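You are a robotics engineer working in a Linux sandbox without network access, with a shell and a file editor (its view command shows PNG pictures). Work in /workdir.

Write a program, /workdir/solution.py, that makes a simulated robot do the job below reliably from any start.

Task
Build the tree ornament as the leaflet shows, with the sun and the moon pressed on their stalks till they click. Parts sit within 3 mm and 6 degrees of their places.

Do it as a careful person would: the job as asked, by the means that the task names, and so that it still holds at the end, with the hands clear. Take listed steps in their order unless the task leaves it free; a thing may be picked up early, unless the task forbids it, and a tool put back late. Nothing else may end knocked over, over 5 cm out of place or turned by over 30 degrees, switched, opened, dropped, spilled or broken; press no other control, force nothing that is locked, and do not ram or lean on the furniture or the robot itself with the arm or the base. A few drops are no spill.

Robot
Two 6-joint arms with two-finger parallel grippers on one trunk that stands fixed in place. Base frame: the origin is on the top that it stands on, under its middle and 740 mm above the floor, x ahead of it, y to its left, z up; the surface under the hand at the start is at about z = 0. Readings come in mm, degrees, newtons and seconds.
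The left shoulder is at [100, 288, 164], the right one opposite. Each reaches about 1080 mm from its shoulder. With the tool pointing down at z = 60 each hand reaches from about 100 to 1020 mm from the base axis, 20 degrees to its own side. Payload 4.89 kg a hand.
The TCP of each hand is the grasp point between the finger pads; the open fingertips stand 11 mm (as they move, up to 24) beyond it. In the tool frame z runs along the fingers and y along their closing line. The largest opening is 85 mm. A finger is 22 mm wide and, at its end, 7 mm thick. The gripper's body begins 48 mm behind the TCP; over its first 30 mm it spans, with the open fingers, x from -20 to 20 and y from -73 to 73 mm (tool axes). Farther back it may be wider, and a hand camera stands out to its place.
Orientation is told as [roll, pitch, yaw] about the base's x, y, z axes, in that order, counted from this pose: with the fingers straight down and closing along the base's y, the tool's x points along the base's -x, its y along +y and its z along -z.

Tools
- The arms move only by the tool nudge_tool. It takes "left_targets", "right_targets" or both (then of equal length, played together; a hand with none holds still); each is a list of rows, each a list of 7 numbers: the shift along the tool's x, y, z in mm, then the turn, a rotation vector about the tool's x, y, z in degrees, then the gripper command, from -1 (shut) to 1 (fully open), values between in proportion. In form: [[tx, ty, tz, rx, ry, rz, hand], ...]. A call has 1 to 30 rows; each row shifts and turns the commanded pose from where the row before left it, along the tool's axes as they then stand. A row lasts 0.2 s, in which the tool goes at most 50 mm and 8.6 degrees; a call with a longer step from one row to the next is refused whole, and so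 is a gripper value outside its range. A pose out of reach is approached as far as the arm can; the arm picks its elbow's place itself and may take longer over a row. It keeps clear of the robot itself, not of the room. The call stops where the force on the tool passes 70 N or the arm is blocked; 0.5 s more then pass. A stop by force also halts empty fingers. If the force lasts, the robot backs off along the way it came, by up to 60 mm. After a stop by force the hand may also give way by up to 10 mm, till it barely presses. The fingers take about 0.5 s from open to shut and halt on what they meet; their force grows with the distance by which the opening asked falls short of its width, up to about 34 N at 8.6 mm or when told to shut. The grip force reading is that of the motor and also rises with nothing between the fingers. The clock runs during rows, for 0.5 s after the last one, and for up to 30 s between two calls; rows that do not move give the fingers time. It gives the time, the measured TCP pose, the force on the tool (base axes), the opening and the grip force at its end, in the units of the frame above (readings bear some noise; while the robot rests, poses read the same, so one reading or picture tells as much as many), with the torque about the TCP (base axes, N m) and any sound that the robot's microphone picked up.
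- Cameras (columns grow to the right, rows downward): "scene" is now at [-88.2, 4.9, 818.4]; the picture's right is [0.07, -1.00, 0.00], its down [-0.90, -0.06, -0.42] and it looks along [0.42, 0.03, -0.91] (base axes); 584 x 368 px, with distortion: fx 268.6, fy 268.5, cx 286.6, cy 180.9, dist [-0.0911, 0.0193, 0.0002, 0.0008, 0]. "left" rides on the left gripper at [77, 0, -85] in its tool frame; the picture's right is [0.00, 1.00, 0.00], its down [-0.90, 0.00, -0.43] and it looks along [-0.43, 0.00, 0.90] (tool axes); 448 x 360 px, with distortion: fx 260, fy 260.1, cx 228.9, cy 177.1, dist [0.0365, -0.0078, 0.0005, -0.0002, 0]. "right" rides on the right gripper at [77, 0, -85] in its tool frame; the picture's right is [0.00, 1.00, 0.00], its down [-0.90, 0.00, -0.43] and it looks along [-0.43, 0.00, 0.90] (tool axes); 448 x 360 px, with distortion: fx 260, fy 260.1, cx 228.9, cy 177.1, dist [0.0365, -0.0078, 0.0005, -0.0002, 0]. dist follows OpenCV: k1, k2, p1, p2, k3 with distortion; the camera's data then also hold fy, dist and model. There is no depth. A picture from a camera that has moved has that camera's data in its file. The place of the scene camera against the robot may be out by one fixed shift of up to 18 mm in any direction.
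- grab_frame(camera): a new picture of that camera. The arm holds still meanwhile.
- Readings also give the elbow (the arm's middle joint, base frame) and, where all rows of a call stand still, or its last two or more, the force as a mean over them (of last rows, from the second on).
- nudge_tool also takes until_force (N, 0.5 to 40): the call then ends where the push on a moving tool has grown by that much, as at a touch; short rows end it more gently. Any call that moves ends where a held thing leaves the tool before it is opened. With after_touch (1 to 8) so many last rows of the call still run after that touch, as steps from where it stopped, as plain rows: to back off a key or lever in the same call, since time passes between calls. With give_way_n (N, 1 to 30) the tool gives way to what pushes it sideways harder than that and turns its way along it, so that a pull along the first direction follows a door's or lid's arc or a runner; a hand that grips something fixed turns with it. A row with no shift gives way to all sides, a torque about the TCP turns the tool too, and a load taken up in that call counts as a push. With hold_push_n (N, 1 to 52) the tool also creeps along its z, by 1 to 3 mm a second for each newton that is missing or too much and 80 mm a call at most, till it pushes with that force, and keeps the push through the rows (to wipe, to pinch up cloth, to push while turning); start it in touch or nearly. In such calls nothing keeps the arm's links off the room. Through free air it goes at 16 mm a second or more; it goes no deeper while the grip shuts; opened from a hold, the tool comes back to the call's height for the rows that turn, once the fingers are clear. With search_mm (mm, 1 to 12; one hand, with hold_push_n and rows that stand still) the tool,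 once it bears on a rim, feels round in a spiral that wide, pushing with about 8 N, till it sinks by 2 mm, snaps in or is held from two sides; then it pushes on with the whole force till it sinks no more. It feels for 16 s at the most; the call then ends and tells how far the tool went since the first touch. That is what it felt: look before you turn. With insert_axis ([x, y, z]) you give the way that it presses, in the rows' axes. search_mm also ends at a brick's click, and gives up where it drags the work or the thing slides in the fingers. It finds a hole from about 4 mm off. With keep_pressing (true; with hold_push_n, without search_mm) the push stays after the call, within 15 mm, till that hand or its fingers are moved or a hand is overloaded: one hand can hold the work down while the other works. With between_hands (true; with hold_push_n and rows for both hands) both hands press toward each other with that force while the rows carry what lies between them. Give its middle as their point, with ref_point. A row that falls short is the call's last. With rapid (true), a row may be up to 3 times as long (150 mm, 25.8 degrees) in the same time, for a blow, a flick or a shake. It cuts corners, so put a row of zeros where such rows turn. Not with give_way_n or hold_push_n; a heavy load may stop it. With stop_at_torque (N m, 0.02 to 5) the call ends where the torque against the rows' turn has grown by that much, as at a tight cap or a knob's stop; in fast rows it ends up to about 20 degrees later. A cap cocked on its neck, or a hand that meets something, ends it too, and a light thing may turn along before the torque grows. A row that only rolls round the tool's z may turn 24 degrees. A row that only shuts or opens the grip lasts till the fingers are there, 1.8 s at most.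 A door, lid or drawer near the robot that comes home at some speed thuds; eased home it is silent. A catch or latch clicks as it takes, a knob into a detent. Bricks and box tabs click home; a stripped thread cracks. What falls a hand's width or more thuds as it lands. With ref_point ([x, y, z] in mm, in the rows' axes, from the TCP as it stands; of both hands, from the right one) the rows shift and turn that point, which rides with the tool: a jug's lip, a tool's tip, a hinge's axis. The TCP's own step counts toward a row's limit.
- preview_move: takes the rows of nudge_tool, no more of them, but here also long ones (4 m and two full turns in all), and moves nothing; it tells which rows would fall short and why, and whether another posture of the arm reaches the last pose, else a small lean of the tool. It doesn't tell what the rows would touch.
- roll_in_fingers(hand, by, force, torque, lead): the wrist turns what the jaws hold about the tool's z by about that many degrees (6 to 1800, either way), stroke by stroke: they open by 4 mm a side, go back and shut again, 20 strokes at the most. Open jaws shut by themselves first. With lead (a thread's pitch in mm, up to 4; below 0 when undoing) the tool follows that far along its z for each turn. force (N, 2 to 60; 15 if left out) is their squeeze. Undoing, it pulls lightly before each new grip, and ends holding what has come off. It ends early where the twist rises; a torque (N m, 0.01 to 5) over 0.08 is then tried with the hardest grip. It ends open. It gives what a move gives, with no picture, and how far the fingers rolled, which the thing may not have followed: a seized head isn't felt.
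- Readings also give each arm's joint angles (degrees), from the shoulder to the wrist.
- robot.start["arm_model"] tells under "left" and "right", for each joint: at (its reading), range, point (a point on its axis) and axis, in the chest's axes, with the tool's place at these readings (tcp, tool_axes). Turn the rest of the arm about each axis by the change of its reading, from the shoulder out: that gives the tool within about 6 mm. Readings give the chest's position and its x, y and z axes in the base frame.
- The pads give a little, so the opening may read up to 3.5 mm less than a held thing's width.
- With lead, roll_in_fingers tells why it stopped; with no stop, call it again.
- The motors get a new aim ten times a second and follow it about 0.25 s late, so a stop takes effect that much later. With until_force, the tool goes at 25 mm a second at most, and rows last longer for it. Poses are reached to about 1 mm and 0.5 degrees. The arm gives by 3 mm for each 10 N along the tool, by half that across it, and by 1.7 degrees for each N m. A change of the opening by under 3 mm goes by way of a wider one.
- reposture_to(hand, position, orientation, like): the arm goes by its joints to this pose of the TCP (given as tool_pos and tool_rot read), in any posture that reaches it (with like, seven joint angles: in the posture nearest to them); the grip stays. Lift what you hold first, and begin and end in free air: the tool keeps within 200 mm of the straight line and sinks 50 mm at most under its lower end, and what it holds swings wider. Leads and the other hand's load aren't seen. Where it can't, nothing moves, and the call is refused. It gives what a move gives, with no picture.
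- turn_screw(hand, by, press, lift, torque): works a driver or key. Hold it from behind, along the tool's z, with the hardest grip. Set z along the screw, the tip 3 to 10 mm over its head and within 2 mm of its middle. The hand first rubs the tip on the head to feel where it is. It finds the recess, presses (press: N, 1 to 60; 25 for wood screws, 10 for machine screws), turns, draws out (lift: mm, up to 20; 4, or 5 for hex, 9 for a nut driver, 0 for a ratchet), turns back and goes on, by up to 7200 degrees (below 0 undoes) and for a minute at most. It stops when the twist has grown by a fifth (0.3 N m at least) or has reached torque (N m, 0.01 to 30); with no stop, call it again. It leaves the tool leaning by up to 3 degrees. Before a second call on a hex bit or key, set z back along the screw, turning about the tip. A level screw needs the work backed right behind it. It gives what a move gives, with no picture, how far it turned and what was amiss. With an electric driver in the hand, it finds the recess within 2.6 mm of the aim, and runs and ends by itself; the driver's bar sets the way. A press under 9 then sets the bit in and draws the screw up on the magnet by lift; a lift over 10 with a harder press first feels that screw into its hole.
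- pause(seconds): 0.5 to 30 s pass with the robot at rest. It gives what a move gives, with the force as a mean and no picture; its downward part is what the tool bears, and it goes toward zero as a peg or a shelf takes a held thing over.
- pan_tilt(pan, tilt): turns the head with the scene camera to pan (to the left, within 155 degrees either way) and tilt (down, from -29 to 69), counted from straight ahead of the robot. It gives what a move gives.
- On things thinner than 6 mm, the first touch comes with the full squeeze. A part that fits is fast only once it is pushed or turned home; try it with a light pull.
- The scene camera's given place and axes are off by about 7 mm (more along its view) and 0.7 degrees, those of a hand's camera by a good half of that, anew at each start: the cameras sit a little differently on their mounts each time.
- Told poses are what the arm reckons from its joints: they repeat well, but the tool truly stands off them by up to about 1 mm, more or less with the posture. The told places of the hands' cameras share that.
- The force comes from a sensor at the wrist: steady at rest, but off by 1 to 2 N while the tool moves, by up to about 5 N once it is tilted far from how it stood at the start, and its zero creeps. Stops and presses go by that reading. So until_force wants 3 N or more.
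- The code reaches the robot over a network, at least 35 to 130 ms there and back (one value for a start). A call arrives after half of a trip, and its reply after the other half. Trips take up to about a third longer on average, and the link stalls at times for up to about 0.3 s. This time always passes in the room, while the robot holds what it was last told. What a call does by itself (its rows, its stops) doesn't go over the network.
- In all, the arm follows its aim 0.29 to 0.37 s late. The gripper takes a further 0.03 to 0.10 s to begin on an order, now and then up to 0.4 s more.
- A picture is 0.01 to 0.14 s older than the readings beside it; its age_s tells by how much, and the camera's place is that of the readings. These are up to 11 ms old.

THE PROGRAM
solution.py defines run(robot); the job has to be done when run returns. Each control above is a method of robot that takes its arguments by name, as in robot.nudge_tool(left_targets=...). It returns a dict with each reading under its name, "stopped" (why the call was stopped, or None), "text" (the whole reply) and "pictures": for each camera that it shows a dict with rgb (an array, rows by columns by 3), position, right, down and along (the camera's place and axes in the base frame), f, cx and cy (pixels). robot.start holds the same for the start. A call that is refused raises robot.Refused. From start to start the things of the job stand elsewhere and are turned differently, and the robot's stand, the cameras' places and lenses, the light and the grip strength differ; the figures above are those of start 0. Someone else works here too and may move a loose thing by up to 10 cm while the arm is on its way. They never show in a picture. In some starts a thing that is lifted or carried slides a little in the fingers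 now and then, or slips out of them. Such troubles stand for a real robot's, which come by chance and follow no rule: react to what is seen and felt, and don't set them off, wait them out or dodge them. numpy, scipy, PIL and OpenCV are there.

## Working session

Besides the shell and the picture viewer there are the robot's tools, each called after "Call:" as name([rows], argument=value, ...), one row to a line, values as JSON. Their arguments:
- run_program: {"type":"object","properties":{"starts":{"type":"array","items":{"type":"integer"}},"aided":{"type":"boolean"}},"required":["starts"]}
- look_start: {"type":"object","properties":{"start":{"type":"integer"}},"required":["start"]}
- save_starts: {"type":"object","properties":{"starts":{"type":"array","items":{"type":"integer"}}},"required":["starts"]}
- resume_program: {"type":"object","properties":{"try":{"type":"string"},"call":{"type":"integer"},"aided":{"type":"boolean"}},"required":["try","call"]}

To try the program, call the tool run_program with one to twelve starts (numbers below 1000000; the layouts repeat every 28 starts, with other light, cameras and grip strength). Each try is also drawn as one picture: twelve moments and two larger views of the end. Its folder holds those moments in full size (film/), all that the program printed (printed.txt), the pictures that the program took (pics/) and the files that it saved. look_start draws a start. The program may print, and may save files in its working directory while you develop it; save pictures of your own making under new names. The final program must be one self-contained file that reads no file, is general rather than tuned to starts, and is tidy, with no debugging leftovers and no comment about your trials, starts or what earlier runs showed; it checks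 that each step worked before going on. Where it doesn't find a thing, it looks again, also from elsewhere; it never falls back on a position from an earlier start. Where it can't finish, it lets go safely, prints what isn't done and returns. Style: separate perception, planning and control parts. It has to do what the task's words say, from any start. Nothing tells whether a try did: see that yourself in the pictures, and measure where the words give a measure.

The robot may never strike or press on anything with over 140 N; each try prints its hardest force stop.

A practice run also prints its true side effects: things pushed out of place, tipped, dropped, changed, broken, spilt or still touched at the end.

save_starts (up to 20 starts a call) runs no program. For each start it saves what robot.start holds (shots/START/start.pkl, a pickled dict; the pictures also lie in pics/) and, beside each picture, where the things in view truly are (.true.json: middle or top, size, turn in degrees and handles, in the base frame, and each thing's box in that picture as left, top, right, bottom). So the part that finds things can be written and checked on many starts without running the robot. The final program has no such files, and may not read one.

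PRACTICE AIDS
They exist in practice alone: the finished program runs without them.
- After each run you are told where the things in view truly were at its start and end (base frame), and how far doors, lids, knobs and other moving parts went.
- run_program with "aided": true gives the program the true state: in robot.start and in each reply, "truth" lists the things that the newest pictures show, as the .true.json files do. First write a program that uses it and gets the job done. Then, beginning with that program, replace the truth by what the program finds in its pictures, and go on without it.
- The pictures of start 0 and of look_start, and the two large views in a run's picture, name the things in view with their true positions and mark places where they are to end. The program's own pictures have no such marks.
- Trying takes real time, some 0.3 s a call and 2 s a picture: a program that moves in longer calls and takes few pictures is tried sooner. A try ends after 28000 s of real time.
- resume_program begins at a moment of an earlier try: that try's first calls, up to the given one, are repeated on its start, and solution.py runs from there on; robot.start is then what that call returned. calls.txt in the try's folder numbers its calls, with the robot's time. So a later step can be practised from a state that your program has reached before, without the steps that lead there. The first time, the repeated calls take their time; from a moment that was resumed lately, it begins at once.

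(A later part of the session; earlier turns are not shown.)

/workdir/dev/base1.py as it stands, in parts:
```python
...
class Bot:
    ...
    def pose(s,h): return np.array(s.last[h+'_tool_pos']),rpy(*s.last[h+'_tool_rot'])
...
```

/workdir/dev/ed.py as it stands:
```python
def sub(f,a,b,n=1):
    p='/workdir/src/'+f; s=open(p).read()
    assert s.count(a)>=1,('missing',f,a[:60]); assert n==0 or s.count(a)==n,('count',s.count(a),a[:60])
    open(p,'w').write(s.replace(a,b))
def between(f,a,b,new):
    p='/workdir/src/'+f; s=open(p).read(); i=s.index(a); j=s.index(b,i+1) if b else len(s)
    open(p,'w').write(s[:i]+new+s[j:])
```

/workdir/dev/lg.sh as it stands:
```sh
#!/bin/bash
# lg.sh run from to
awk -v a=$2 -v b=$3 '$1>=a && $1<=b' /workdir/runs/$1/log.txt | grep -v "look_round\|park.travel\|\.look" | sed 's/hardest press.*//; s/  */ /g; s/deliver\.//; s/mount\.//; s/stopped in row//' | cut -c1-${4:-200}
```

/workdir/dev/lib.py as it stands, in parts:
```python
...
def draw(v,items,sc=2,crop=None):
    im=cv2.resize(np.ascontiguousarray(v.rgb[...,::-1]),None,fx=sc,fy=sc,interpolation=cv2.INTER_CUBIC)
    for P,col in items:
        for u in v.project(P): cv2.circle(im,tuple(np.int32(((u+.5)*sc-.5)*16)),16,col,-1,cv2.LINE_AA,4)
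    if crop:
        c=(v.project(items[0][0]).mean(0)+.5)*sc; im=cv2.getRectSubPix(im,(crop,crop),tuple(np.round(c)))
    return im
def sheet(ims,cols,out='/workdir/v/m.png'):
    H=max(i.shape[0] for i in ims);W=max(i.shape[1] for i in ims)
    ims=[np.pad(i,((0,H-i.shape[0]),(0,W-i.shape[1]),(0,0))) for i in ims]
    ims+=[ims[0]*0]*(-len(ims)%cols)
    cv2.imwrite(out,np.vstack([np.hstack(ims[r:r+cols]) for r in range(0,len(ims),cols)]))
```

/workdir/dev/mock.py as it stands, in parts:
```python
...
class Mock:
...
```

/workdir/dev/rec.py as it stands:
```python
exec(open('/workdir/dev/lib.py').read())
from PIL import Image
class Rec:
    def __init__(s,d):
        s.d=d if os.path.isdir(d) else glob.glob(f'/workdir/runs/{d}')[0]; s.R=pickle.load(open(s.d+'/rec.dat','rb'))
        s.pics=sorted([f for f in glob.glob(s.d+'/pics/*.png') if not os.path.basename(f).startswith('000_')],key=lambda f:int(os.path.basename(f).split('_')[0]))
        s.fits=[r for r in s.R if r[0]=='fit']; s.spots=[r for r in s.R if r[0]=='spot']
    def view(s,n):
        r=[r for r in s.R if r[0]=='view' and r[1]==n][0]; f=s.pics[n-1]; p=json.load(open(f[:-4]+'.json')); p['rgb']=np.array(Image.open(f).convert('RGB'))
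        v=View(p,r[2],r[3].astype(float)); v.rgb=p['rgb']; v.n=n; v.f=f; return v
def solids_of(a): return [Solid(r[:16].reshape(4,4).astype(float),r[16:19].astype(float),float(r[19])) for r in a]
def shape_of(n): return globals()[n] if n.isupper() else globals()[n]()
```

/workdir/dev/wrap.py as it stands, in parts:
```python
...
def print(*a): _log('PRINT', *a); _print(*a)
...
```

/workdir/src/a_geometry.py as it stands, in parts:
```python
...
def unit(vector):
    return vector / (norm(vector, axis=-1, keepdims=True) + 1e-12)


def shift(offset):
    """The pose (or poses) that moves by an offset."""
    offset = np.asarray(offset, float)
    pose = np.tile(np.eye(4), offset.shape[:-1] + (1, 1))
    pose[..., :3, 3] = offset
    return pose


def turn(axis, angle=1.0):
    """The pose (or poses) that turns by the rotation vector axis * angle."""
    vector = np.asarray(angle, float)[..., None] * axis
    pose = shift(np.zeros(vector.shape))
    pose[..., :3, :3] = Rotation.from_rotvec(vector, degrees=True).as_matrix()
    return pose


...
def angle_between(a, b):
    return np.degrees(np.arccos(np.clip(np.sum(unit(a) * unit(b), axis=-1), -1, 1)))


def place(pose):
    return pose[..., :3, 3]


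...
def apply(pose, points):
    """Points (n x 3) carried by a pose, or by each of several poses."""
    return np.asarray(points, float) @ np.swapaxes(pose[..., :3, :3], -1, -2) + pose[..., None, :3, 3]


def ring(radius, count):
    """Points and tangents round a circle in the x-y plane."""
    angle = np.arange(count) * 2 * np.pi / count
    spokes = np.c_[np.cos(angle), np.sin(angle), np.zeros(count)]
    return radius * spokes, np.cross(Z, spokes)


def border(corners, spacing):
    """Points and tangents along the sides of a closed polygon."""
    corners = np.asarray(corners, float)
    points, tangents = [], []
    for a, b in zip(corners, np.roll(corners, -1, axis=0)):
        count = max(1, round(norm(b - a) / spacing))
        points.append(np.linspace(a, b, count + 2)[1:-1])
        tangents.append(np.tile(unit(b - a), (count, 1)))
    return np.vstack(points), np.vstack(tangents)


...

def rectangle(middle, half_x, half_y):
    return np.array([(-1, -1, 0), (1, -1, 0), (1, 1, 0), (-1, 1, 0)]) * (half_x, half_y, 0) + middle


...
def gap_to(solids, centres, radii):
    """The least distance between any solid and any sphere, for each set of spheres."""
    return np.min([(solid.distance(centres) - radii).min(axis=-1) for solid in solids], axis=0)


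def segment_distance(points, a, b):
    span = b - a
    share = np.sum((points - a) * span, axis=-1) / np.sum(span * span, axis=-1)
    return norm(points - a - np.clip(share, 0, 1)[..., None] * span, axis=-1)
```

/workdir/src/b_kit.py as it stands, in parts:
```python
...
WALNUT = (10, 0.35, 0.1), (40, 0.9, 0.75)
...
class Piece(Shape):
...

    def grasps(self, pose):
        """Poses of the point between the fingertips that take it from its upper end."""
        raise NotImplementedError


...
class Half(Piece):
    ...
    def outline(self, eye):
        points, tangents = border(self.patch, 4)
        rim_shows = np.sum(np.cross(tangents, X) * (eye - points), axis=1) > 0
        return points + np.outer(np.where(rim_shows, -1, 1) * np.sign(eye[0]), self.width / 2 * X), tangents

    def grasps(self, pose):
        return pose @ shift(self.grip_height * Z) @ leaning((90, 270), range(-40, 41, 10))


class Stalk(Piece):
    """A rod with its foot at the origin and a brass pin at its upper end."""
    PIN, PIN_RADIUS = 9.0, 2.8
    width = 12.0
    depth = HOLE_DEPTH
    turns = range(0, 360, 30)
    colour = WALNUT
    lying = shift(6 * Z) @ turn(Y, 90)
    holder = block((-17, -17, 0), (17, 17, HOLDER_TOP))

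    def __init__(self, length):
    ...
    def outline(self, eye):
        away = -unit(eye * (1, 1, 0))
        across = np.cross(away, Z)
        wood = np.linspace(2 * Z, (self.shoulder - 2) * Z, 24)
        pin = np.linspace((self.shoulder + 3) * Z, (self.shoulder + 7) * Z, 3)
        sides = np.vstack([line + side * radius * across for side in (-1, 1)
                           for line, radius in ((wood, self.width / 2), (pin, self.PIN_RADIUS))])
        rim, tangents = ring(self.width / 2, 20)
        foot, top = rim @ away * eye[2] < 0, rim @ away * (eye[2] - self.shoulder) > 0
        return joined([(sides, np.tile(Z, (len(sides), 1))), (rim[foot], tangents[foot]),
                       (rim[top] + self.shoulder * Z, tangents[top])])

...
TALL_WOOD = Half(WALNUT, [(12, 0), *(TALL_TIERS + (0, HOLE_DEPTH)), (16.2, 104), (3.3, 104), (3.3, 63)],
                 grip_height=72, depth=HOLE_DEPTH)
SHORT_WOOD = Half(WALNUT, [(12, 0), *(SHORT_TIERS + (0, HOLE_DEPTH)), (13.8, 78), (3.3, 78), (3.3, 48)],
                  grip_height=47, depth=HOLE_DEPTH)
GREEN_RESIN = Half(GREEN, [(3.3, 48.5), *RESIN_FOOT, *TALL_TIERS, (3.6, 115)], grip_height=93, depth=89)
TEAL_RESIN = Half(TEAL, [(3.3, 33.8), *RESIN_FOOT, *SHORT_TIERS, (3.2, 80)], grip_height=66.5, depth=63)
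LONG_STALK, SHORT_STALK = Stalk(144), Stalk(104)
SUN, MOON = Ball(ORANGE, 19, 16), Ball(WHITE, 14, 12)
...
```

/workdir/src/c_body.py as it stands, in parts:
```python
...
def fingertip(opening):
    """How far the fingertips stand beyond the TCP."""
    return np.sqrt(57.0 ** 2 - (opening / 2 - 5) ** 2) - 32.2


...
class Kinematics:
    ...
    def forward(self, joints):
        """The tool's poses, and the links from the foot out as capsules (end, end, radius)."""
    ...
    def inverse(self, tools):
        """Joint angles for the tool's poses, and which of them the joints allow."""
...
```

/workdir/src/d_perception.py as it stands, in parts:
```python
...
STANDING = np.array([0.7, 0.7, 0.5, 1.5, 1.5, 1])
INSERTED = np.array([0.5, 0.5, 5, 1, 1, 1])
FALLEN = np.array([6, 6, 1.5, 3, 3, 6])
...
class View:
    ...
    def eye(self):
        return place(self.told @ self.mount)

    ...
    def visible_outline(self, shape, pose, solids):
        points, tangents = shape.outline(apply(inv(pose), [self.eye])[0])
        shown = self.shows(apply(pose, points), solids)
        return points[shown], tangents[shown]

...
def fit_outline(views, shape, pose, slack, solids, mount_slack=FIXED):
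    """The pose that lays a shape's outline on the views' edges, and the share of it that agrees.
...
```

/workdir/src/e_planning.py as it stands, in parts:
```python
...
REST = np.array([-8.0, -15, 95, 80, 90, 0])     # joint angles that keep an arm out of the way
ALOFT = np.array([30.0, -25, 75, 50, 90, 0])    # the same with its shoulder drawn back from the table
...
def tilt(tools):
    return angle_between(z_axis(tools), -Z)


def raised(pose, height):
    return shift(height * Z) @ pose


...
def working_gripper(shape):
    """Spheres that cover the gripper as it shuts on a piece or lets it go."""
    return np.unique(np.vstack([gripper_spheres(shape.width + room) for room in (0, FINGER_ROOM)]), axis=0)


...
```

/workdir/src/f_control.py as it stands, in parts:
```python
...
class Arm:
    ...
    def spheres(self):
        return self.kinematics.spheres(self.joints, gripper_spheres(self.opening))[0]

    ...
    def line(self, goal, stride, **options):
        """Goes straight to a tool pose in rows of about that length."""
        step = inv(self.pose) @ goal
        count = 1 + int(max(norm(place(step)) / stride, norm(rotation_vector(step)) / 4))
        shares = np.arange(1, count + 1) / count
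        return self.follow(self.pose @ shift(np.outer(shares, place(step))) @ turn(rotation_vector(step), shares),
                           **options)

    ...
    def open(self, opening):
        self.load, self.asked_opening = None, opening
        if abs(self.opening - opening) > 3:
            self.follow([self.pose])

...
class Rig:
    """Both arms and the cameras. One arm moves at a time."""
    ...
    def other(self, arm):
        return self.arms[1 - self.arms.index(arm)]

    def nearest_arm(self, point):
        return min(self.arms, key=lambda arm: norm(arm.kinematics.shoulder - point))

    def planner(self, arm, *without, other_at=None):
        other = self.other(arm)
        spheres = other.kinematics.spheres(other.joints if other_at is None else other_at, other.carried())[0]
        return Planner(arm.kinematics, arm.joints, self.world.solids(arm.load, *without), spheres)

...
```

```bash
cd /workdir && cat > dev/t25.py <<'E'
exec(open('/workdir/dev/rec.py').read())
ims=[]
for a in sys.argv[1:]:
    d,k=a.split(':'); r=Rec(d); f=[f for f in r.fits if f[1]==int(k)][0]; sh=shape_of(f[3]); V=[r.view(n) for n in f[2]]; S=solids_of(f[6])
    p,ag=fit_outline(V,sh,f[4],f[5],S); print(a,f[3],place(p-f[4]),round(ag,2),[(round(angle_between(v.eye-apply(p,[sh.middle])[0],Z)),round(norm(v.eye-place(p)))) for v in V])
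    for v in V:
        P=apply(p,v.visible_outline(sh,p,S)[0]); ims.append(draw(v,[(apply(p,[sh.middle]),(0,0,0)),(P,(0,0,255))],3,460))
sheet(ims,4)
E
python dev/t25.py 011_start3:54 011_start24:78 011_start5:403 011_start25:238 011_start22:388 011_start25:275
```

```text
011_start3:54 SHORT_STALK [ 0.14 -0.07  1.91] 0.83 [(42, 232), (42, 232)]
011_start24:78 LONG_STALK [ 0.26 -0.03  2.53] 0.66 [(42, 313), (42, 263)]
011_start5:403 GREEN_RESIN [ 0.05  0.35 -3.18] 0.69 [(42, 291), (43, 242)]
011_start25:238 TEAL_RESIN [ 0.58  0.17 -2.08] 0.72 [(42, 218), (33, 221)]
011_start22:388 TALL_WOOD [ 0.3  -0.07 -1.38] 0.64 [(39, 256), (42, 254)]
011_start25:275 GREEN_RESIN [-0.2   0.01 -0.18] 0.65 [(43, 293), (43, 245)]
```

View /workdir/v/m.png

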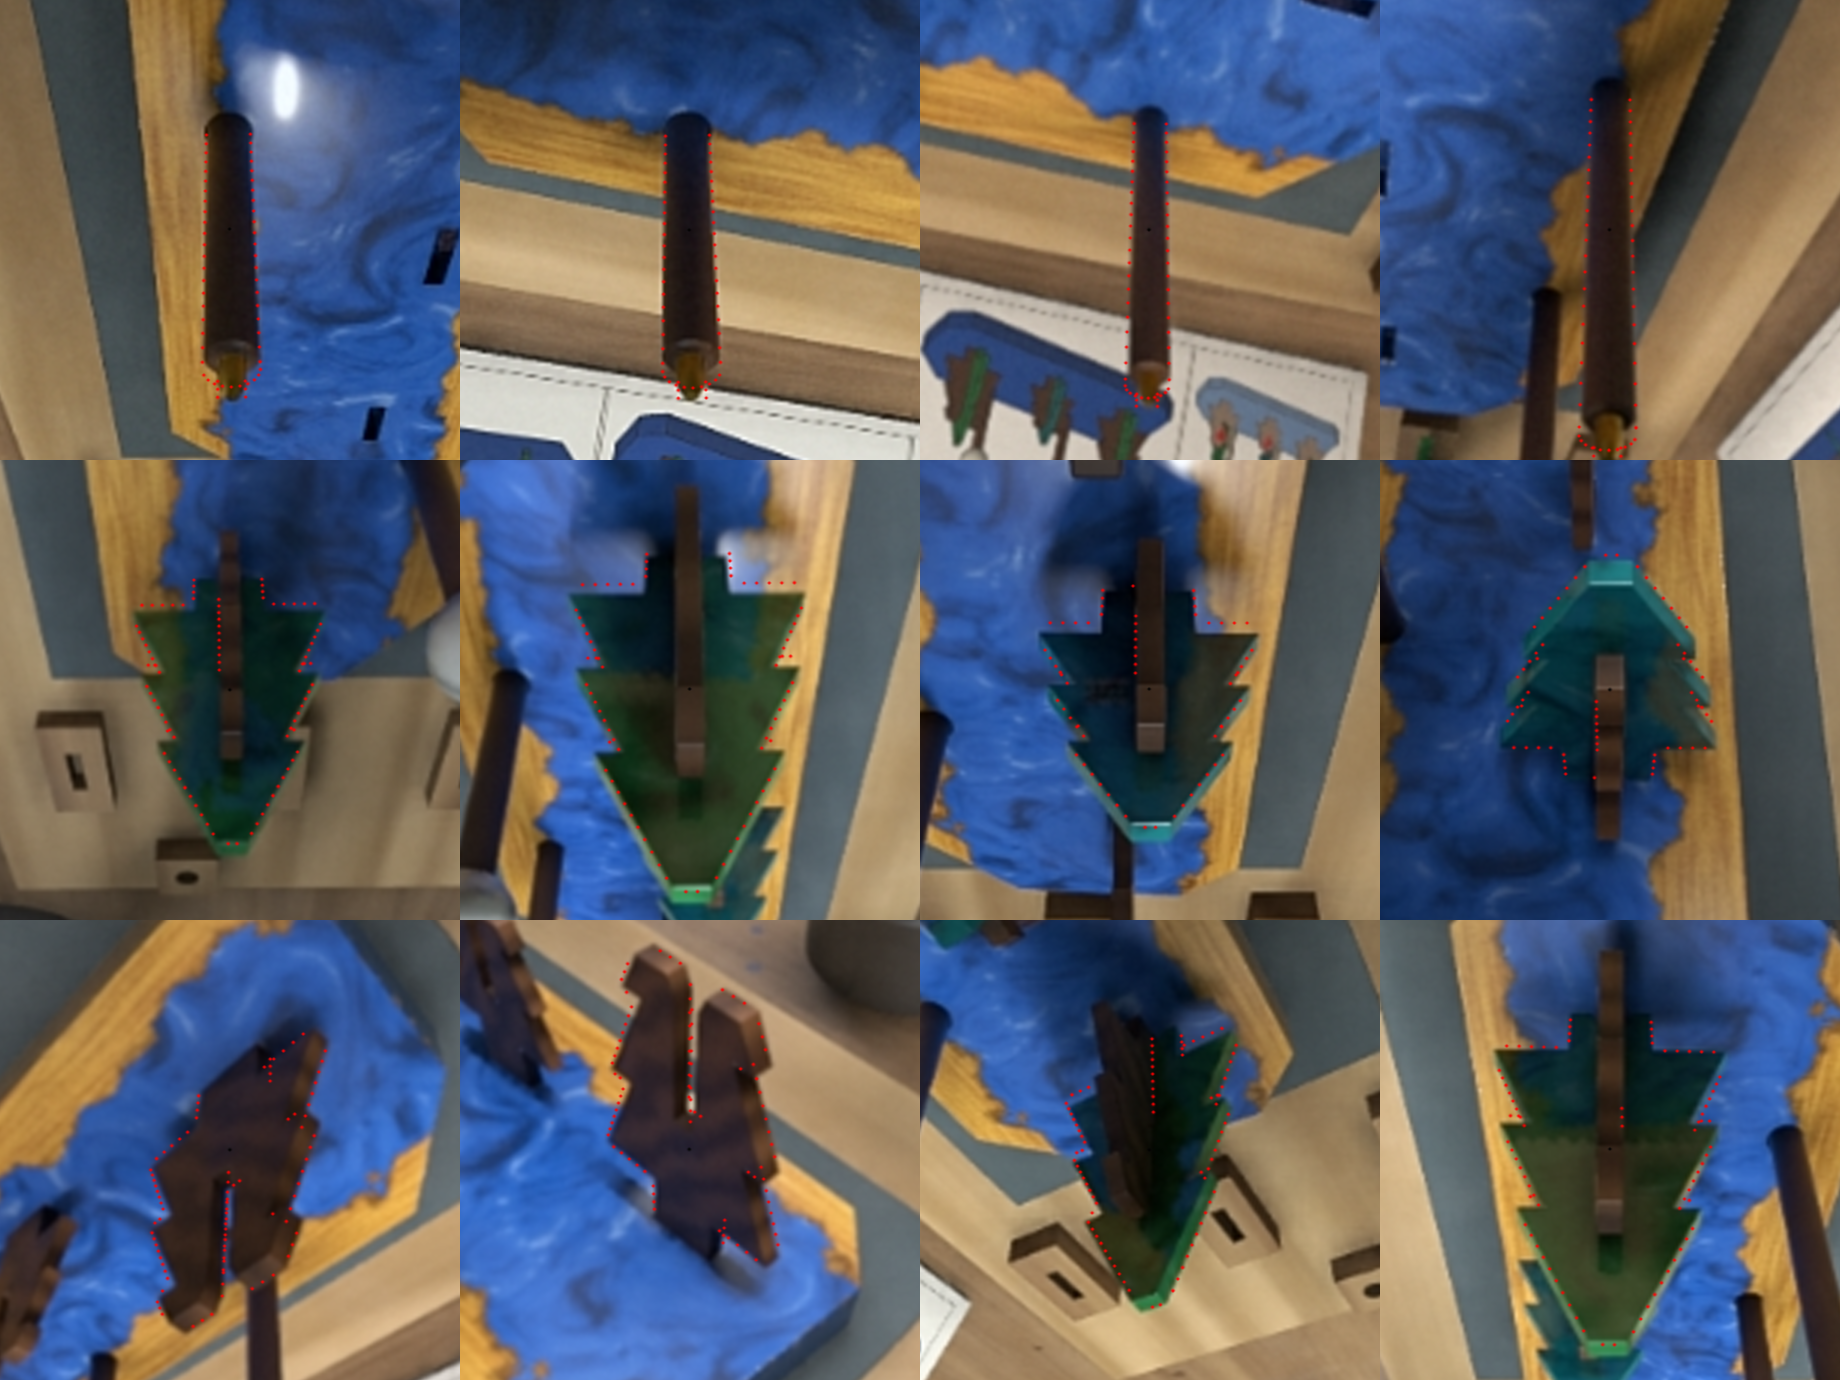

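```bash
cd /workdir && cat > dev/bench.py <<'E'
exec(open('/workdir/dev/rec.py').read())
import collections
NM=dict(SHORT_STALK='short walnut',LONG_STALK='long walnut',MOON='white moon',SUN='orange sun',SHORT_WOOD='short wooden',TALL_WOOD='tall',TEAL_RESIN='teal',GREEN_RESIN='green',Base='blue orn')
def mid(sh): return (sh.radius-sh.flat)/2*Z if isinstance(sh,Ball) else sh.middle if isinstance(sh,Piece) else np.array((2,0,28))
def job(d):
    r=Rec(d); out=[]
    for f in r.fits:
        if f[3] not in NM or not any(k in f[3] for k in KINDS) or np.any(f[7]): continue
        sh=shape_of(f[3]); c=apply(f[4],[mid(sh)])[0]; T=[t for t in f[8] if t['name'].startswith(NM[f[3]])]
        t=min(T,key=lambda t:norm(t['centre']-c)) if T else None
        kind='wrong' if t is None or norm(t['centre']-c)>25 else 'far' if norm(t['centre']-c)>6 else 'held' if c[2]>300 else 'seated' if f[5][2]>=4.5 and f[5][0]<2 else 'start'
        sl=INSERTED if kind=='seated' and not isinstance(sh,Ball) else f[5]
        p,a=fit_outline([r.view(n) for n in f[2]],sh,f[4],sl,solids_of(f[6]))
        tc=np.array(t['centre']) if t else c
        if f[3]=='GREEN_RESIN' and kind!='held': tc[2]-=.5
        out.append((f[3],kind,d.split('/')[-1]+':'+str(f[1]),apply(p,[mid(sh)])[0]-tc,a))
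    return out
if __name__=='__main__':
    KINDS=sys.argv[1].split(',')
    if os.environ.get('X'): exec(os.environ['X'])
    import multiprocessing as mp; cv2.setNumThreads(0)
    R=sum(mp.Pool(2).map(job,sum((sorted(glob.glob(f'/workdir/runs/{a}*')) for a in sys.argv[2:]),[]),1),[]); G=collections.defaultdict(list)
    for r in R: G[r[0],r[1]].append(r)
    for k in sorted(G):
        E=np.array([r[3] for r in G[k]]); A=np.array([r[4] for r in G[k]])
        if k[1] in('wrong','far'): print(*k,len(A),'agree',np.sort(A)[-5:],G[k][A.argmax()][2]); continue
        print(*k,len(E),'mean',E.mean(0).round(1),'sd',E.std(0).round(1),'max',np.abs(E).max(0).round(1),G[k][np.abs(E).max(1).argmax()][2],f'agree {A.min():.2f} {np.median(A):.2f}',G[k][A.argmin()][2])
E
export OMP_NUM_THREADS=1 OPENBLAS_NUM_THREADS=1; time python dev/bench.py STALK,WOOD,RESIN 011 010_start6
cat > /tmp/e.py <<'E'
exec(open('/workdir/dev/ed.py').read())
sub('b_kit.py','''        rim_shows = np.sum(np.cross(tangents, X) * (eye - points), axis=1) > 0
        return points + np.outer(np.where(rim_shows, -1, 1) * np.sign(eye[0]), self.width / 2 * X), tangents
''','''        rim = np.sum(np.cross(tangents, X) * unit(eye - points), axis=1) > 0.15
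        near = np.sign(eye[0]) * self.width / 2 * X
        return joined([(points + near, tangents), (points[rim] - near, tangents[rim])])
''')
between('b_kit.py','        wood = np.linspace(2 * Z','    def grasps','''        side = [(6, 0), (6, self.shoulder)], [(2.8, self.shoulder + 2), (2.8, self.shoulder + 6.5)]
        curves = [stroke(*(way * radius * across + height * Z for radius, height in line), spacing)
                  for way in (-1, 1) for line, spacing in zip(side, (5, 1.5))]
        for radius, height, facing in ((6, 0, -1), (6, self.shoulder, 1), (1.6, self.shoulder + self.PIN, 1)):
            rim, tangents = ring(radius, 20)
            shows = rim @ away * (eye[2] - height) * facing > 0
            curves.append((rim[shows] + height * Z, tangents[shows]))
        return joined(curves)

''')
sub('b_kit.py','PIN, PIN_RADIUS = 9.0, 2.8','PIN = 9.0')
between('a_geometry.py','def border(','def rectangle','''def stroke(a, b, spacing):
    """Points and tangents along a straight line."""
    count = max(1, round(norm(b - a) / spacing))
    return np.linspace(a, b, count + 2)[1:-1], np.tile(unit(b - a), (count, 1))


def joined(curves):
    return tuple(np.vstack(arrays) for arrays in zip(*curves))


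def border(corners, spacing):
    """Points and tangents along the sides of a closed polygon."""
    return joined(stroke(a, b, spacing) for a, b in zip(corners, np.roll(corners, -1, axis=0)))


''')
E
python /tmp/e.py; python dev/bench.py STALK,WOOD,RESIN 011 010_start6
```

```text
GREEN_RESIN far 4 agree [0.24 0.29 0.82 0.89] 011_start7:279
GREEN_RESIN seated 16 mean [-0.1 -0.1 -1.2] sd [0.5 0.6 1.5] max [1.  1.6 3.2] 011_start5:403 agree 0.59 0.69 011_start22:470
GREEN_RESIN start 19 mean [-0.1  0.  -0.4] sd [0.4 0.5 1.1] max [0.7 1.1 3. ] 011_start25:275 agree 0.65 0.76 011_start25:275
LONG_STALK far 2 agree [0.36 0.85] 011_start7:60
LONG_STALK seated 12 mean [ 0.  -0.2 -0.2] sd [0.3 0.5 1.7] max [0.5 1.3 3.5] 011_start24:78 agree 0.52 0.85 011_start22:78
LONG_STALK start 11 mean [ 0.  -0.2 -0.2] sd [0.4 0.3 0.9] max [0.6 0.6 2.4] 011_start19:86 agree 0.68 0.76 011_start20:61
SHORT_STALK far 2 agree [0.2  0.86] 011_start7:35
SHORT_STALK seated 11 mean [ 0.2 -0.2 -0.6] sd [0.6 0.7 1.2] max [1.1 1.4 2.9] 011_start3:54 agree 0.71 0.90 010_start6:53
SHORT_STALK start 10 mean [-0.1 -0.2 -0.3] sd [0.6 0.7 0.6] max [1.  1.3 1.5] 011_start25:35 agree 0.73 0.82 011_start20:35
SHORT_WOOD far 2 agree [0.18 0.78] 011_start7:182
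SHORT_WOOD seated 8 mean [ 0.4 -0.2 -0.2] sd [0.7 0.8 0.6] max [1.  1.7 1.6] 011_start22:339 agree 0.57 0.76 011_start20:177
SHORT_WOOD start 7 mean [ 0.2  0.2 -0. ] sd [0.5 0.7 0.6] max [0.8 1.4 1.3] 011_start5:264 agree 0.62 0.65 011_start20:158
TALL_WOOD far 4 agree [0.13 0.19 0.77 0.79] 011_start7:230
TALL_WOOD seated 16 mean [ 0.1 -0.5 -0.7] sd [0.7 0.9 0.7] max [1.1 2.5 2.1] 011_start22:388 agree 0.57 0.71 011_start20:226
TALL_WOOD start 14 mean [ 0.3 -0.2 -0.1] sd [0.5 0.9 0.6] max [1.  1.5 1.5] 011_start5:288 agree 0.57 0.70 011_start20:183
TEAL_RESIN far 2 agree [0.13 0.72] 011_start7:255
TEAL_RESIN seated 8 mean [-0.3 -0.7 -0.9] sd [0.5 1.  0.9] max [1.4 2.3 2. ] 011_start25:238 agree 0.55 0.67 011_start26:242
TEAL_RESIN start 9 mean [ 0.5 -0.3 -0.4] sd [0.9 0.6 0.6] max [2.3 1.2 1.6] 011_start20:233 agree 0.56 0.70 011_start5:337
GREEN_RESIN far 4 agree [0.27 0.33 0.48 0.72] 011_start7:303
GREEN_RESIN seated 16 mean [-0.1 -0.2  0.7] sd [0.5 0.4 0.3] max [1.2 0.9 1.1] 011_start24:300 agree 0.63 0.75 011_start22:438
GREEN_RESIN start 19 mean [-0. -0. -0.] sd [0.3 0.5 0.7] max [0.5 1.2 1.6] 011_start25:275 agree 0.65 0.79 011_start22:445
LONG_STALK far 2 agree [0.44 0.86] 011_start7:60
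LONG_STALK seated 12 mean [-0.  -0.2  0. ] sd [0.3 0.5 1.7] max [0.5 1.3 4.6] 011_start24:78 agree 0.64 0.83 011_start24:78
LONG_STALK start 11 mean [-0.  -0.2 -0.2] sd [0.4 0.3 0.4] max [0.7 0.8 0.9] 011_start19:61 agree 0.72 0.77 011_start20:61
SHORT_STALK far 2 agree [0.21 0.77] 011_start7:35
SHORT_STALK seated 11 mean [ 0.2 -0.2 -0. ] sd [0.5 0.7 1.3] max [1.  1.5 3.7] 011_start3:54 agree 0.68 0.89 010_start6:53
SHORT_STALK start 10 mean [-0.1 -0.2 -0.1] sd [0.5 0.6 0.6] max [0.9 1.3 1.2] 011_start22:35 agree 0.72 0.81 011_start26:35
SHORT_WOOD far 2 agree [0.2  0.68] 011_start7:182
SHORT_WOOD seated 8 mean [-0.  -0.1  0.6] sd [0.9 1.  1.1] max [1.5 2.  2.9] 011_start22:339 agree 0.44 0.63 011_start22:339
SHORT_WOOD start 7 mean [0.2 0.1 0.1] sd [0.5 0.7 0.6] max [0.9 1.4 1.3] 011_start5:264 agree 0.58 0.64 010_start6:141
TALL_WOOD far 4 agree [0.24 0.28 0.73 0.74] 011_start7:230
TALL_WOOD seated 16 mean [ 0.2 -0.3 -0.2] sd [0.7 0.9 0.6] max [1.1 2.3 1.8] 011_start22:388 agree 0.51 0.69 011_start26:217
TALL_WOOD start 14 mean [ 0.3 -0.2 -0.1] sd [0.5 0.9 0.6] max [0.9 1.5 1.4] 011_start5:288 agree 0.55 0.64 011_start20:183
TEAL_RESIN far 2 agree [0.18 0.77] 011_start7:255
TEAL_RESIN seated 8 mean [0.  0.2 1.2] sd [0.4 0.5 0.3] max [0.5 1.  1.6] 011_start24:240 agree 0.72 0.76 011_start22:414
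TEAL_RESIN start 9 mean [ 0.  -0.   0.5] sd [0.4 0.3 0.5] max [0.6 0.6 1.2] 011_start26:224 agree 0.65 0.75 011_start26:224
real	0m16.008s
user	0m28.575s
sys	0m0.763s
```

```bash
cd /workdir && export OMP_NUM_THREADS=1 OPENBLAS_NUM_THREADS=1; cat > /tmp/e.py <<'E'
exec(open('/workdir/dev/ed.py').read())
sub('b_kit.py','zip(side, (5, 1.5))','zip(side, (10, 1.5))')
E
python /tmp/e.py; python dev/bench.py STALK 011 010_start6;  python dev/t25.py 011_start3:54 011_start24:78 011_start22:339 011_start22:388
```

```text
LONG_STALK far 2 agree [0.51 0.6 ] 011_start7:60
LONG_STALK seated 12 mean [ 0.1 -0.2  1.4] sd [0.5 0.6 2.9] max [1.2 1.3 8. ] 011_start5:79 agree 0.55 0.78 011_start5:79
LONG_STALK start 11 mean [ 0.  -0.2 -0.2] sd [0.4 0.3 0.4] max [0.8 0.7 0.9] 011_start19:61 agree 0.69 0.76 011_start5:60
SHORT_STALK far 2 agree [0.14 0.72] 011_start7:35
SHORT_STALK seated 11 mean [ 0.1 -0.2  0.1] sd [0.5 0.7 1.3] max [1.  1.4 3.8] 011_start3:54 agree 0.64 0.85 011_start3:54
SHORT_STALK start 10 mean [-0.1 -0.3 -0. ] sd [0.6 0.6 0.5] max [1.  1.3 1.1] 011_start22:35 agree 0.60 0.79 011_start26:35
011_start3:54 SHORT_STALK [ 0.12 -0.15  2.79] 0.64 [(42, 231), (42, 231)]
011_start24:78 LONG_STALK [0.07 0.02 3.6 ] 0.6 [(42, 312), (43, 262)]
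011_start22:339 SHORT_WOOD [-0.82  0.38  2.85] 0.44 [(39, 234), (28, 239)]
011_start22:388 TALL_WOOD [ 0.4  -0.31 -0.83] 0.71 [(39, 256), (42, 254)]
```

View /workdir/v/m.png

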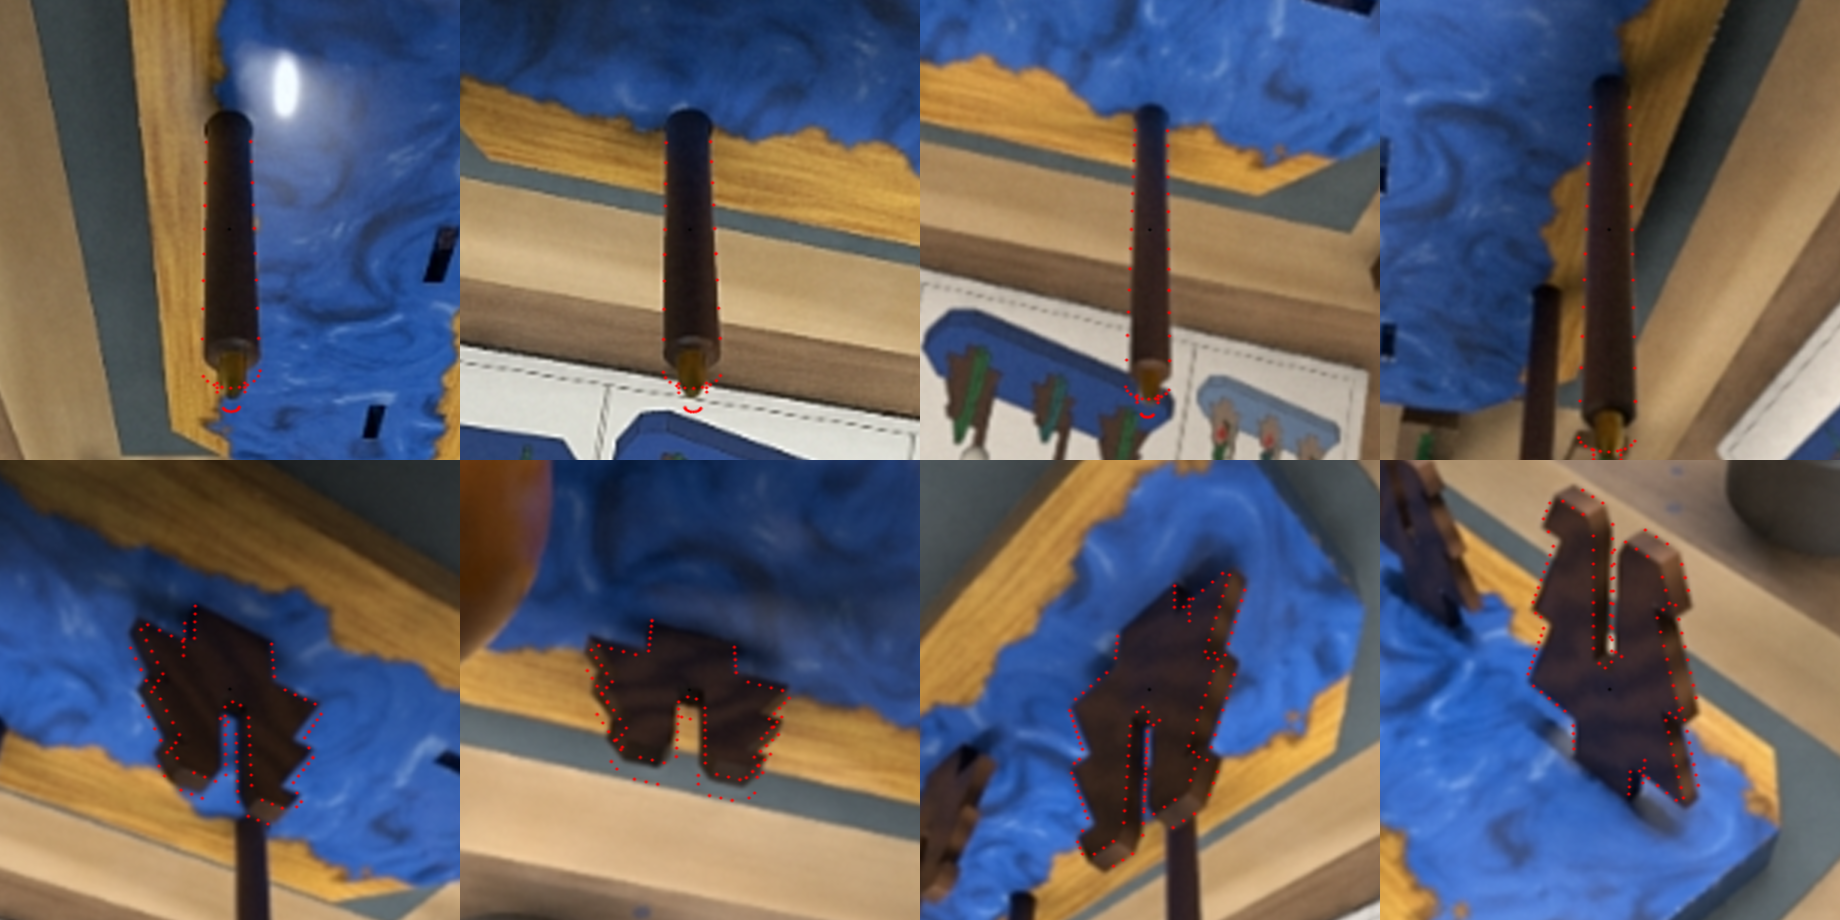

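```bash
cd /workdir && export OMP_NUM_THREADS=1 OPENBLAS_NUM_THREADS=1; cat > /tmp/e.py <<'E'
exec(open('/workdir/dev/ed.py').read())
sub('b_kit.py','zip(side, (10, 1.5))','zip(side, (4, 1.5))')
sub('b_kit.py','''        return joined([(points + near, tangents), (points[rim] - near, tangents[rim])])
''','''        face = ~rim | (self.colour is not WALNUT)       # dark wood shows no edge between rim and face
        return joined([(points[face] + near, tangents[face]), (points[rim] - near, tangents[rim])])
''')
sub('d_perception.py','INSERTED = np.array([0.5, 0.5, 5, 1, 1, 1])','INSERTED = np.array([1, 1, 3, 1, 1, 1])')
E
python /tmp/e.py; python dev/bench.py WOOD,RESIN 011 010_start6 | grep seated; dev/lg.sh 011_start19 110 123; dev/lg.sh 011_start5 160 215 | grep -v "FIT\|SPOT"; cat > dev/t26.py <<'E'
exec(open('/workdir/dev/mock.py').read().split("if __name__")[0])
def parts(p,joints,carried):
    sp=p.kinematics.spheres(joints,carried)[:,6:]; c,r=sp[...,:3],sp[...,3]; hand=slice(-len(carried)-14,None)
    own=np.min([(segment_distance(c[:,hand],a[:,None],b[:,None])-r[:,hand]).min(axis=1)-ra for a,b,ra in p.kinematics.forward(joints)[1][:4]],axis=0)
    d,n=KDTree(p.other_arm[:,:3]).query(c,k=3); return np.c_[gap_to(p.solids,c,r),own,(d-p.other_arm[n,3]-r[...,None]).min(axis=(1,2))]
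for n in map(int,sys.argv[1:]):
  R=Mock(n); w=R.w; rig=Rig(R,w)
  for p in w.parts[:2]: p.pose=w.base.pose@p.seat
  for part in w.parts[2:4]:
    near=rig.nearest_arm(place(part.pose)); print(n,part.name,place(part.pose),end=' ')
    for arm,post in ((near,REST),(rig.other(near),REST),(rig.other(near),ALOFT)):
        p=rig.planner(arm,part,other_at=post); T=part.shape.grasps(part.pose)@shift(-fingertip(part.shape.width)*Z); T=T[tilt(T)<46]; M=[]
        for h in (0,20,43):
            j,ok=p.kinematics.inverse(raised(T,h)); M.append(np.where(ok[:,None],parts(p,j,working_gripper(part.shape)),-99))
        M=np.min(M,0); s=np.minimum(M[:,0]*3,np.minimum(M[:,1]-32,M[:,2]-30)); i=s.argmax(); print('|',arm.hand[0],M[i].round(1),round(tilt(T[i])),(np.min(M-(0,32,30),1)>1.5).sum(),end=' ')
        if (np.min(M-(0,32,30),1)>1.5).sum()>40: break
    print()
E
python dev/t26.py 19 5 20 3 8 21 22 23 15 16 26 27
```

```text
GREEN_RESIN seated 16 mean [-0.2 -0.1  0.7] sd [0.5 0.4 0.3] max [1.1 0.8 1.1] 011_start24:300 agree 0.65 0.73 011_start22:438
SHORT_WOOD seated 8 mean [ 0.3 -0.1 -0.2] sd [0.7 0.8 0.5] max [0.9 1.5 1.4] 011_start22:339 agree 0.57 0.74 011_start20:177
TALL_WOOD seated 16 mean [ 0.1 -0.6 -0.5] sd [0.7 1.  0.6] max [1.1 2.6 2. ] 011_start22:388 agree 0.57 0.72 011_start20:226
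TEAL_RESIN seated 8 mean [0.  0.2 1.1] sd [0.4 0.5 0.3] max [0.6 1.  1.6] 011_start24:240 agree 0.70 0.77 011_start22:414
110 190s SPOT MOON 26 [ 149. -325. 13.] [ 141. -479. 13.]
113 193s SPOT MOON 27 [ 147. -326. 13.]
122 210s FIT MOON [28, 29, 30] agree 0.95 moved [ 2.8 -1.3 -2. ] [0. 0. 0.]
122 210s SEEN moon [ 149.8 -327.3 12. ] tilt 0.0 ERR [-0.2 -0.3 -1. ] ttilt 0
122 210s SOCKET None
122 210s PRINT Trying again: no hand can get at the moon.
171 284s SEEN moon [106.9 257.9 27. ] tilt 0.0 ERR [-0.1 0.9 0. ] ttilt 0
171 284s SOCKET None
171 284s PRINT Trying again: no hand can get at the moon.
183 305s SEEN moon [106.9 258.1 26.8] tilt 0.0 ERR [-0.1 1.1 -0.2] ttilt 0
183 305s SOCKET None
183 305s PRINT Trying again: no hand can get at the moon.
195 327s SEEN moon [106.9 258.1 26.9] tilt 0.0 ERR [-0.1 1.1 -0.1] ttilt 0
195 327s SOCKET None
195 327s PRINT Trying again: no hand can get at the moon.
207 349s SEEN moon [107. 257.9 27.1] tilt 0.0 ERR [-0. 0.9 0.1] ttilt 0
207 349s SOCKET None
208 354s l pick.travel [108.4 252.1 104.2] F [-0.7 0.5 0.6] op 36.4 0.1 
209 356s l pick.line [108. 252.2 57.1] F [-0.6 0.4 1. ] op 36.4 0.0 
210 358s l pick.line [107.7 252.2 45.4] F [-0.9 0.6 0.6] op 36.4 0.1 
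211 359s l pick.shut_on [107.7 252.2 45.4] F [-0.7 0.7 0.6] op 27.2 43.8 
212 361s l pick.rise.line [107.4 252.4 88.4] F [-0.9 0.2 -0.1] op 27.2 44.1 moon [106.4 257.8 70.1] tilt 0.1 ERR [-0.6 -0.2 0.1] ttilt 0 
213 364s l insert.travel [276.7 -33.1 186.3] F [-0.7 0.4 -0.1] op 27.2 43.9 moon [277.1 -27.5 168. ] tilt 0.4 ERR [0.1 0.5 0. ] ttilt 1 
214 365s l insert.line [277.8 -31.6 188.5] F [-0.9 0.4 0.1] op 27.2 44.0 moon [278.3 -26.1 170.2] tilt 0.2 ERR [0.3 0.9 0.2] ttilt 0 
215 365s SEEN ornament base [237.3 21.5 28. ] tilt 0.1 ERR [0.3 1.5 0. ] ttilt 0
19 moon [ 150. -327.   13.] | r [ -0.2  33.4 357.4] 37 0 | l [ -3.3 282.2  22.8] 36 0 | l [  1.2 288.6  32.7] 28 3 
19 sun [  98. -228.   31.] | r [  9.4  63.7 339.1] 37 343 
5 moon [107. 257.  27.] | l [  2.8  45.7 363.9] 16 20 | r [-12.5 282.1  -6. ] 46 0 | r [  1.6 276.8  34. ] 18 1 
5 sun [  92. -167.   31.] | r [ 14.   98.5 278.2] 30 896 
20 moon [197. 277.  27.] | l [ -0.   50.8 355.9] 24 0 | r [ -0.7 282.6  31.3] 31 0 | r [  5.6 282.   51.8] 18 63 
20 sun [ 72. 175.  18.] | l [  6.8  99.7 283. ] 16 285 
3 moon [ 179. -225.   27.] | r [  5.5  63.1 363.5] 8 33 | l [ -1.2 282.   27.5] 26 0 | l [  6.8 279.7  67.1] 9 114 
3 sun [105. -34.  31.] | r [ 10.8 153.1 172.3] 9 558 
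8 moon [ 338. -212.   27.] | r [  4.3 142.4 410. ] 8 22 | l [  4.3 285.6 120.2] 8 21 | l [  4.3 285.6 203.1] 8 21 
8 sun [192. 319.  17.] | l [  3.9  64.5 402.2] 28 22 | r [  2.  282.   39.1] 24 6 | r [  7.4 289.7  53.7] 18 196 
21 moon [ 67. 188.  13.] | l [  5.5  57.8 310.2] 8 134 
21 sun [  22. -237.   17.] | r [  9.6  66.1 315.6] 18 290 
22 moon [122. 246.  27.] | l [  5.6  65.9 340.2] 18 78 
22 sun [359.  70.  31.] | l [ 12.  202.1 315.3] 0 1108 
23 moon [ 202. -348.   13.] | r [  4.5  65.4 406.2] 27 104 
23 sun [ 56. 228.  17.] | l [  9.6  67.4 301.2] 18 313 
15 moon [ 256. -344.   13.] | r [  5.6  55.1 347.9] 18 349 
15 sun [ 104. -225.   31.] | r [  7.6  58.5 346.5] 12 198 
16 moon [ 91. 164.  27.] | l [ 11.7  79.5 248. ] 18 795 
16 sun [101. -12.  31.] | r [ 10.8 168.  149.8] 9 307 
26 moon [ 62. 197.  13.] | l [  5.6  52.4 326. ] 18 253 
26 sun [  93. -141.   31.] | r [ 16.4  86.5 265.6] 18 1139 
27 moon [111. 221.  13.] | l [  4.5  57.7 353.2] 27 187 
27 sun [199. 251.  31.] | l [  8.5  65.9 405.9] 27 163 
```

```bash
cd /workdir && export OMP_NUM_THREADS=1 OPENBLAS_NUM_THREADS=1; cat > dev/t27.py <<'E'
exec(open('/workdir/dev/t26.py').read().split("for n in map")[0])
for n in map(int,sys.argv[1:]):
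 for sun in (1,0):
    R=Mock(n); w=R.w; rig=Rig(R,w)
    for p in w.parts[:2]: p.pose=w.base.pose@p.seat
    part=w.parts[2]
    if not sun: w.parts[3].pose=w.base.pose@w.parts[3].seat
    near=rig.nearest_arm(place(part.pose)); rng=np.random.default_rng(0)
    N=12000; T=shift(place(part.pose))@turn(Z,rng.uniform(0,360,N))@turn(X,rng.uniform(-35,35,N))@turn(Y,180+rng.uniform(-65,65,N))@shift(np.c_[rng.uniform(-4,4,N),np.zeros(N),rng.uniform(4,8,N)-fingertip(28)])
    for arm,post in ((near,REST),(rig.other(near),ALOFT),(rig.other(near),np.array([60,-25,75,50,90,0]))):
        p=rig.planner(arm,part,other_at=post); M=[]; U=T[p.kinematics.inverse(T)[1]]; g=working_gripper(part.shape)
        U=U[gap_to(p.solids,apply(U,g[:,:3]),g[:,3])>0]
        for h in (0,20,43):
            j,ok=p.kinematics.inverse(raised(U,h)); M.append(np.where(ok[:,None],parts(p,j,g),-99))
        M=np.min(M,0); b=M[:,1:].min(1); print(n,'sun' if sun else '   ',arm.hand[0],post[0],*[f'gap{q}: {b[M[:,0]>q].max(initial=-9):.0f} ({tilt(U[np.where(M[:,0]>q,b,-99).argmax()]):.0f})' for q in (1.5,2.5,3.5,5)])
E
python dev/t27.py 19 5
```

```text
19 sun r -8.0 gap1.5: 26 (28) gap2.5: 20 (26) gap3.5: -9 (20) gap5: -9 (20)
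19 sun l 30.0 gap1.5: 30 (26) gap2.5: 30 (26) gap3.5: 19 (11) gap5: 6 (2)
19 sun l 60 gap1.5: 31 (14) gap2.5: 30 (26) gap3.5: 29 (11) gap5: 16 (2)
19     r -8.0 gap1.5: 26 (28) gap2.5: 20 (26) gap3.5: -9 (20) gap5: -9 (20)
19     l 30.0 gap1.5: 30 (26) gap2.5: 30 (26) gap3.5: 19 (11) gap5: 6 (2)
19     l 60 gap1.5: 31 (14) gap2.5: 30 (26) gap3.5: 29 (11) gap5: 16 (2)
5 sun l -8.0 gap1.5: 41 (33) gap2.5: 27 (12) gap3.5: 26 (10) gap5: 9 (9)
5 sun r 30.0 gap1.5: 34 (18) gap2.5: 28 (17) gap3.5: 27 (13) gap5: 17 (9)
5 sun r 60 gap1.5: 69 (16) gap2.5: 69 (14) gap3.5: 64 (10) gap5: 56 (9)
5     l -8.0 gap1.5: 41 (33) gap2.5: 27 (12) gap3.5: 26 (10) gap5: 9 (9)
5     r 30.0 gap1.5: 34 (18) gap2.5: 28 (17) gap3.5: 27 (13) gap5: 17 (9)
5     r 60 gap1.5: 69 (16) gap2.5: 69 (14) gap3.5: 64 (10) gap5: 56 (9)
```

```bash
cd /workdir && grep -l "preview" runs/*/calls.txt | head; grep -h -i "short\|preview" runs/00*/printed.txt | cut -c1-400 | head -8
```

```text
runs/004_start0/calls.txt
runs/006_start18/calls.txt
runs/006_start6/calls.txt
runs/007_start1/calls.txt
runs/007_start10/calls.txt
runs/007_start11/calls.txt
runs/007_start12/calls.txt
runs/007_start8/calls.txt
runs/009_start12/calls.txt
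runs/009_start8/calls.txt
{'stopped': None, 'time': 1.3, 'left_tool_pos': [408.3, 384.8, 325.4], 'left_tool_rot': [0.0, 0.1, 0.0], 'left_ft_force': [-0.3, 0.0, -0.1], 'left_moment': [0.0, -0.03, -0.01], 'left_opening': 85.3, 'left_grip_force': 0.0, 'left_joint angles': [-16.7, -23.3, 0.0, 111.4, 88.0, 90.0, -16.7], 'left_elbow': [-99.0, 364.9, 554.1], 'right_tool_pos': [449.8, -60.4, 329.8], 'right_tool_rot': [0.1, -0.2, 0
{'stopped': None, 'taken': '', 'truth': [{'name': 'tall wooden tree half', 'centre': [335.0, 230.0, 66.0], 'size': [66.0, 6.0, 104.0], 'yaw': -90.0, 'tilt': 0, 'foot_top_z': [14.0, 118.0]}, {'name': 'green resin tree half', 'centre': [335.0, -190.0, 72.0], 'size': [66.0, 6.0, 115.0], 'yaw': -90.0, 'tilt': 0, 'foot_top_z': [14.0, 129.0]}, {'name': 'short wooden tree half', 'centre': [145.0, 230.0, 
{'stopped': None, 'text': 'every row is in reach', 'every row is in reach': '', 'truth': [{'name': 'tall wooden tree half', 'centre': [335.0, 230.0, 66.0], 'size': [66.0, 6.0, 104.0], 'yaw': -90.0, 'tilt': 0, 'foot_top_z': [14.0, 118.0]}, {'name': 'green resin tree half', 'centre': [335.0, -190.0, 72.0], 'size': [66.0, 6.0, 115.0], 'yaw': -90.0, 'tilt': 0, 'foot_top_z': [14.0, 129.0]}, {'name': 's
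{'stopped': None, 'text': "left hand would fall short: row 4 (row 4: the arm would meet the robot's body; short by 41.0 mm and 5.0 degrees; no clear posture reaches the last pose from here; it does with the tool turned by [0.0, 15.0, 0.0] degrees about the base axes)", 'left hand would fall short': "row 4 (row 4: the arm would meet the robot's body; short by 41.0 mm and 5.0 degrees; no clear postu
{'stopped': None, 'text': 'every row is in reach', 'every row is in reach': '', 'truth': [{'name': 'tall wooden tree half', 'centre': [335.0, 230.0, 66.0], 'size': [66.0, 6.0, 104.0], 'yaw': -90.0, 'tilt': 0, 'foot_top_z': [14.0, 118.0]}, {'name': 'green resin tree half', 'centre': [335.0, -190.0, 72.0], 'size': [66.0, 6.0, 115.0], 'yaw': -90.0, 'tilt': 0, 'foot_top_z': [14.0, 129.0]}, {'name': 's
```

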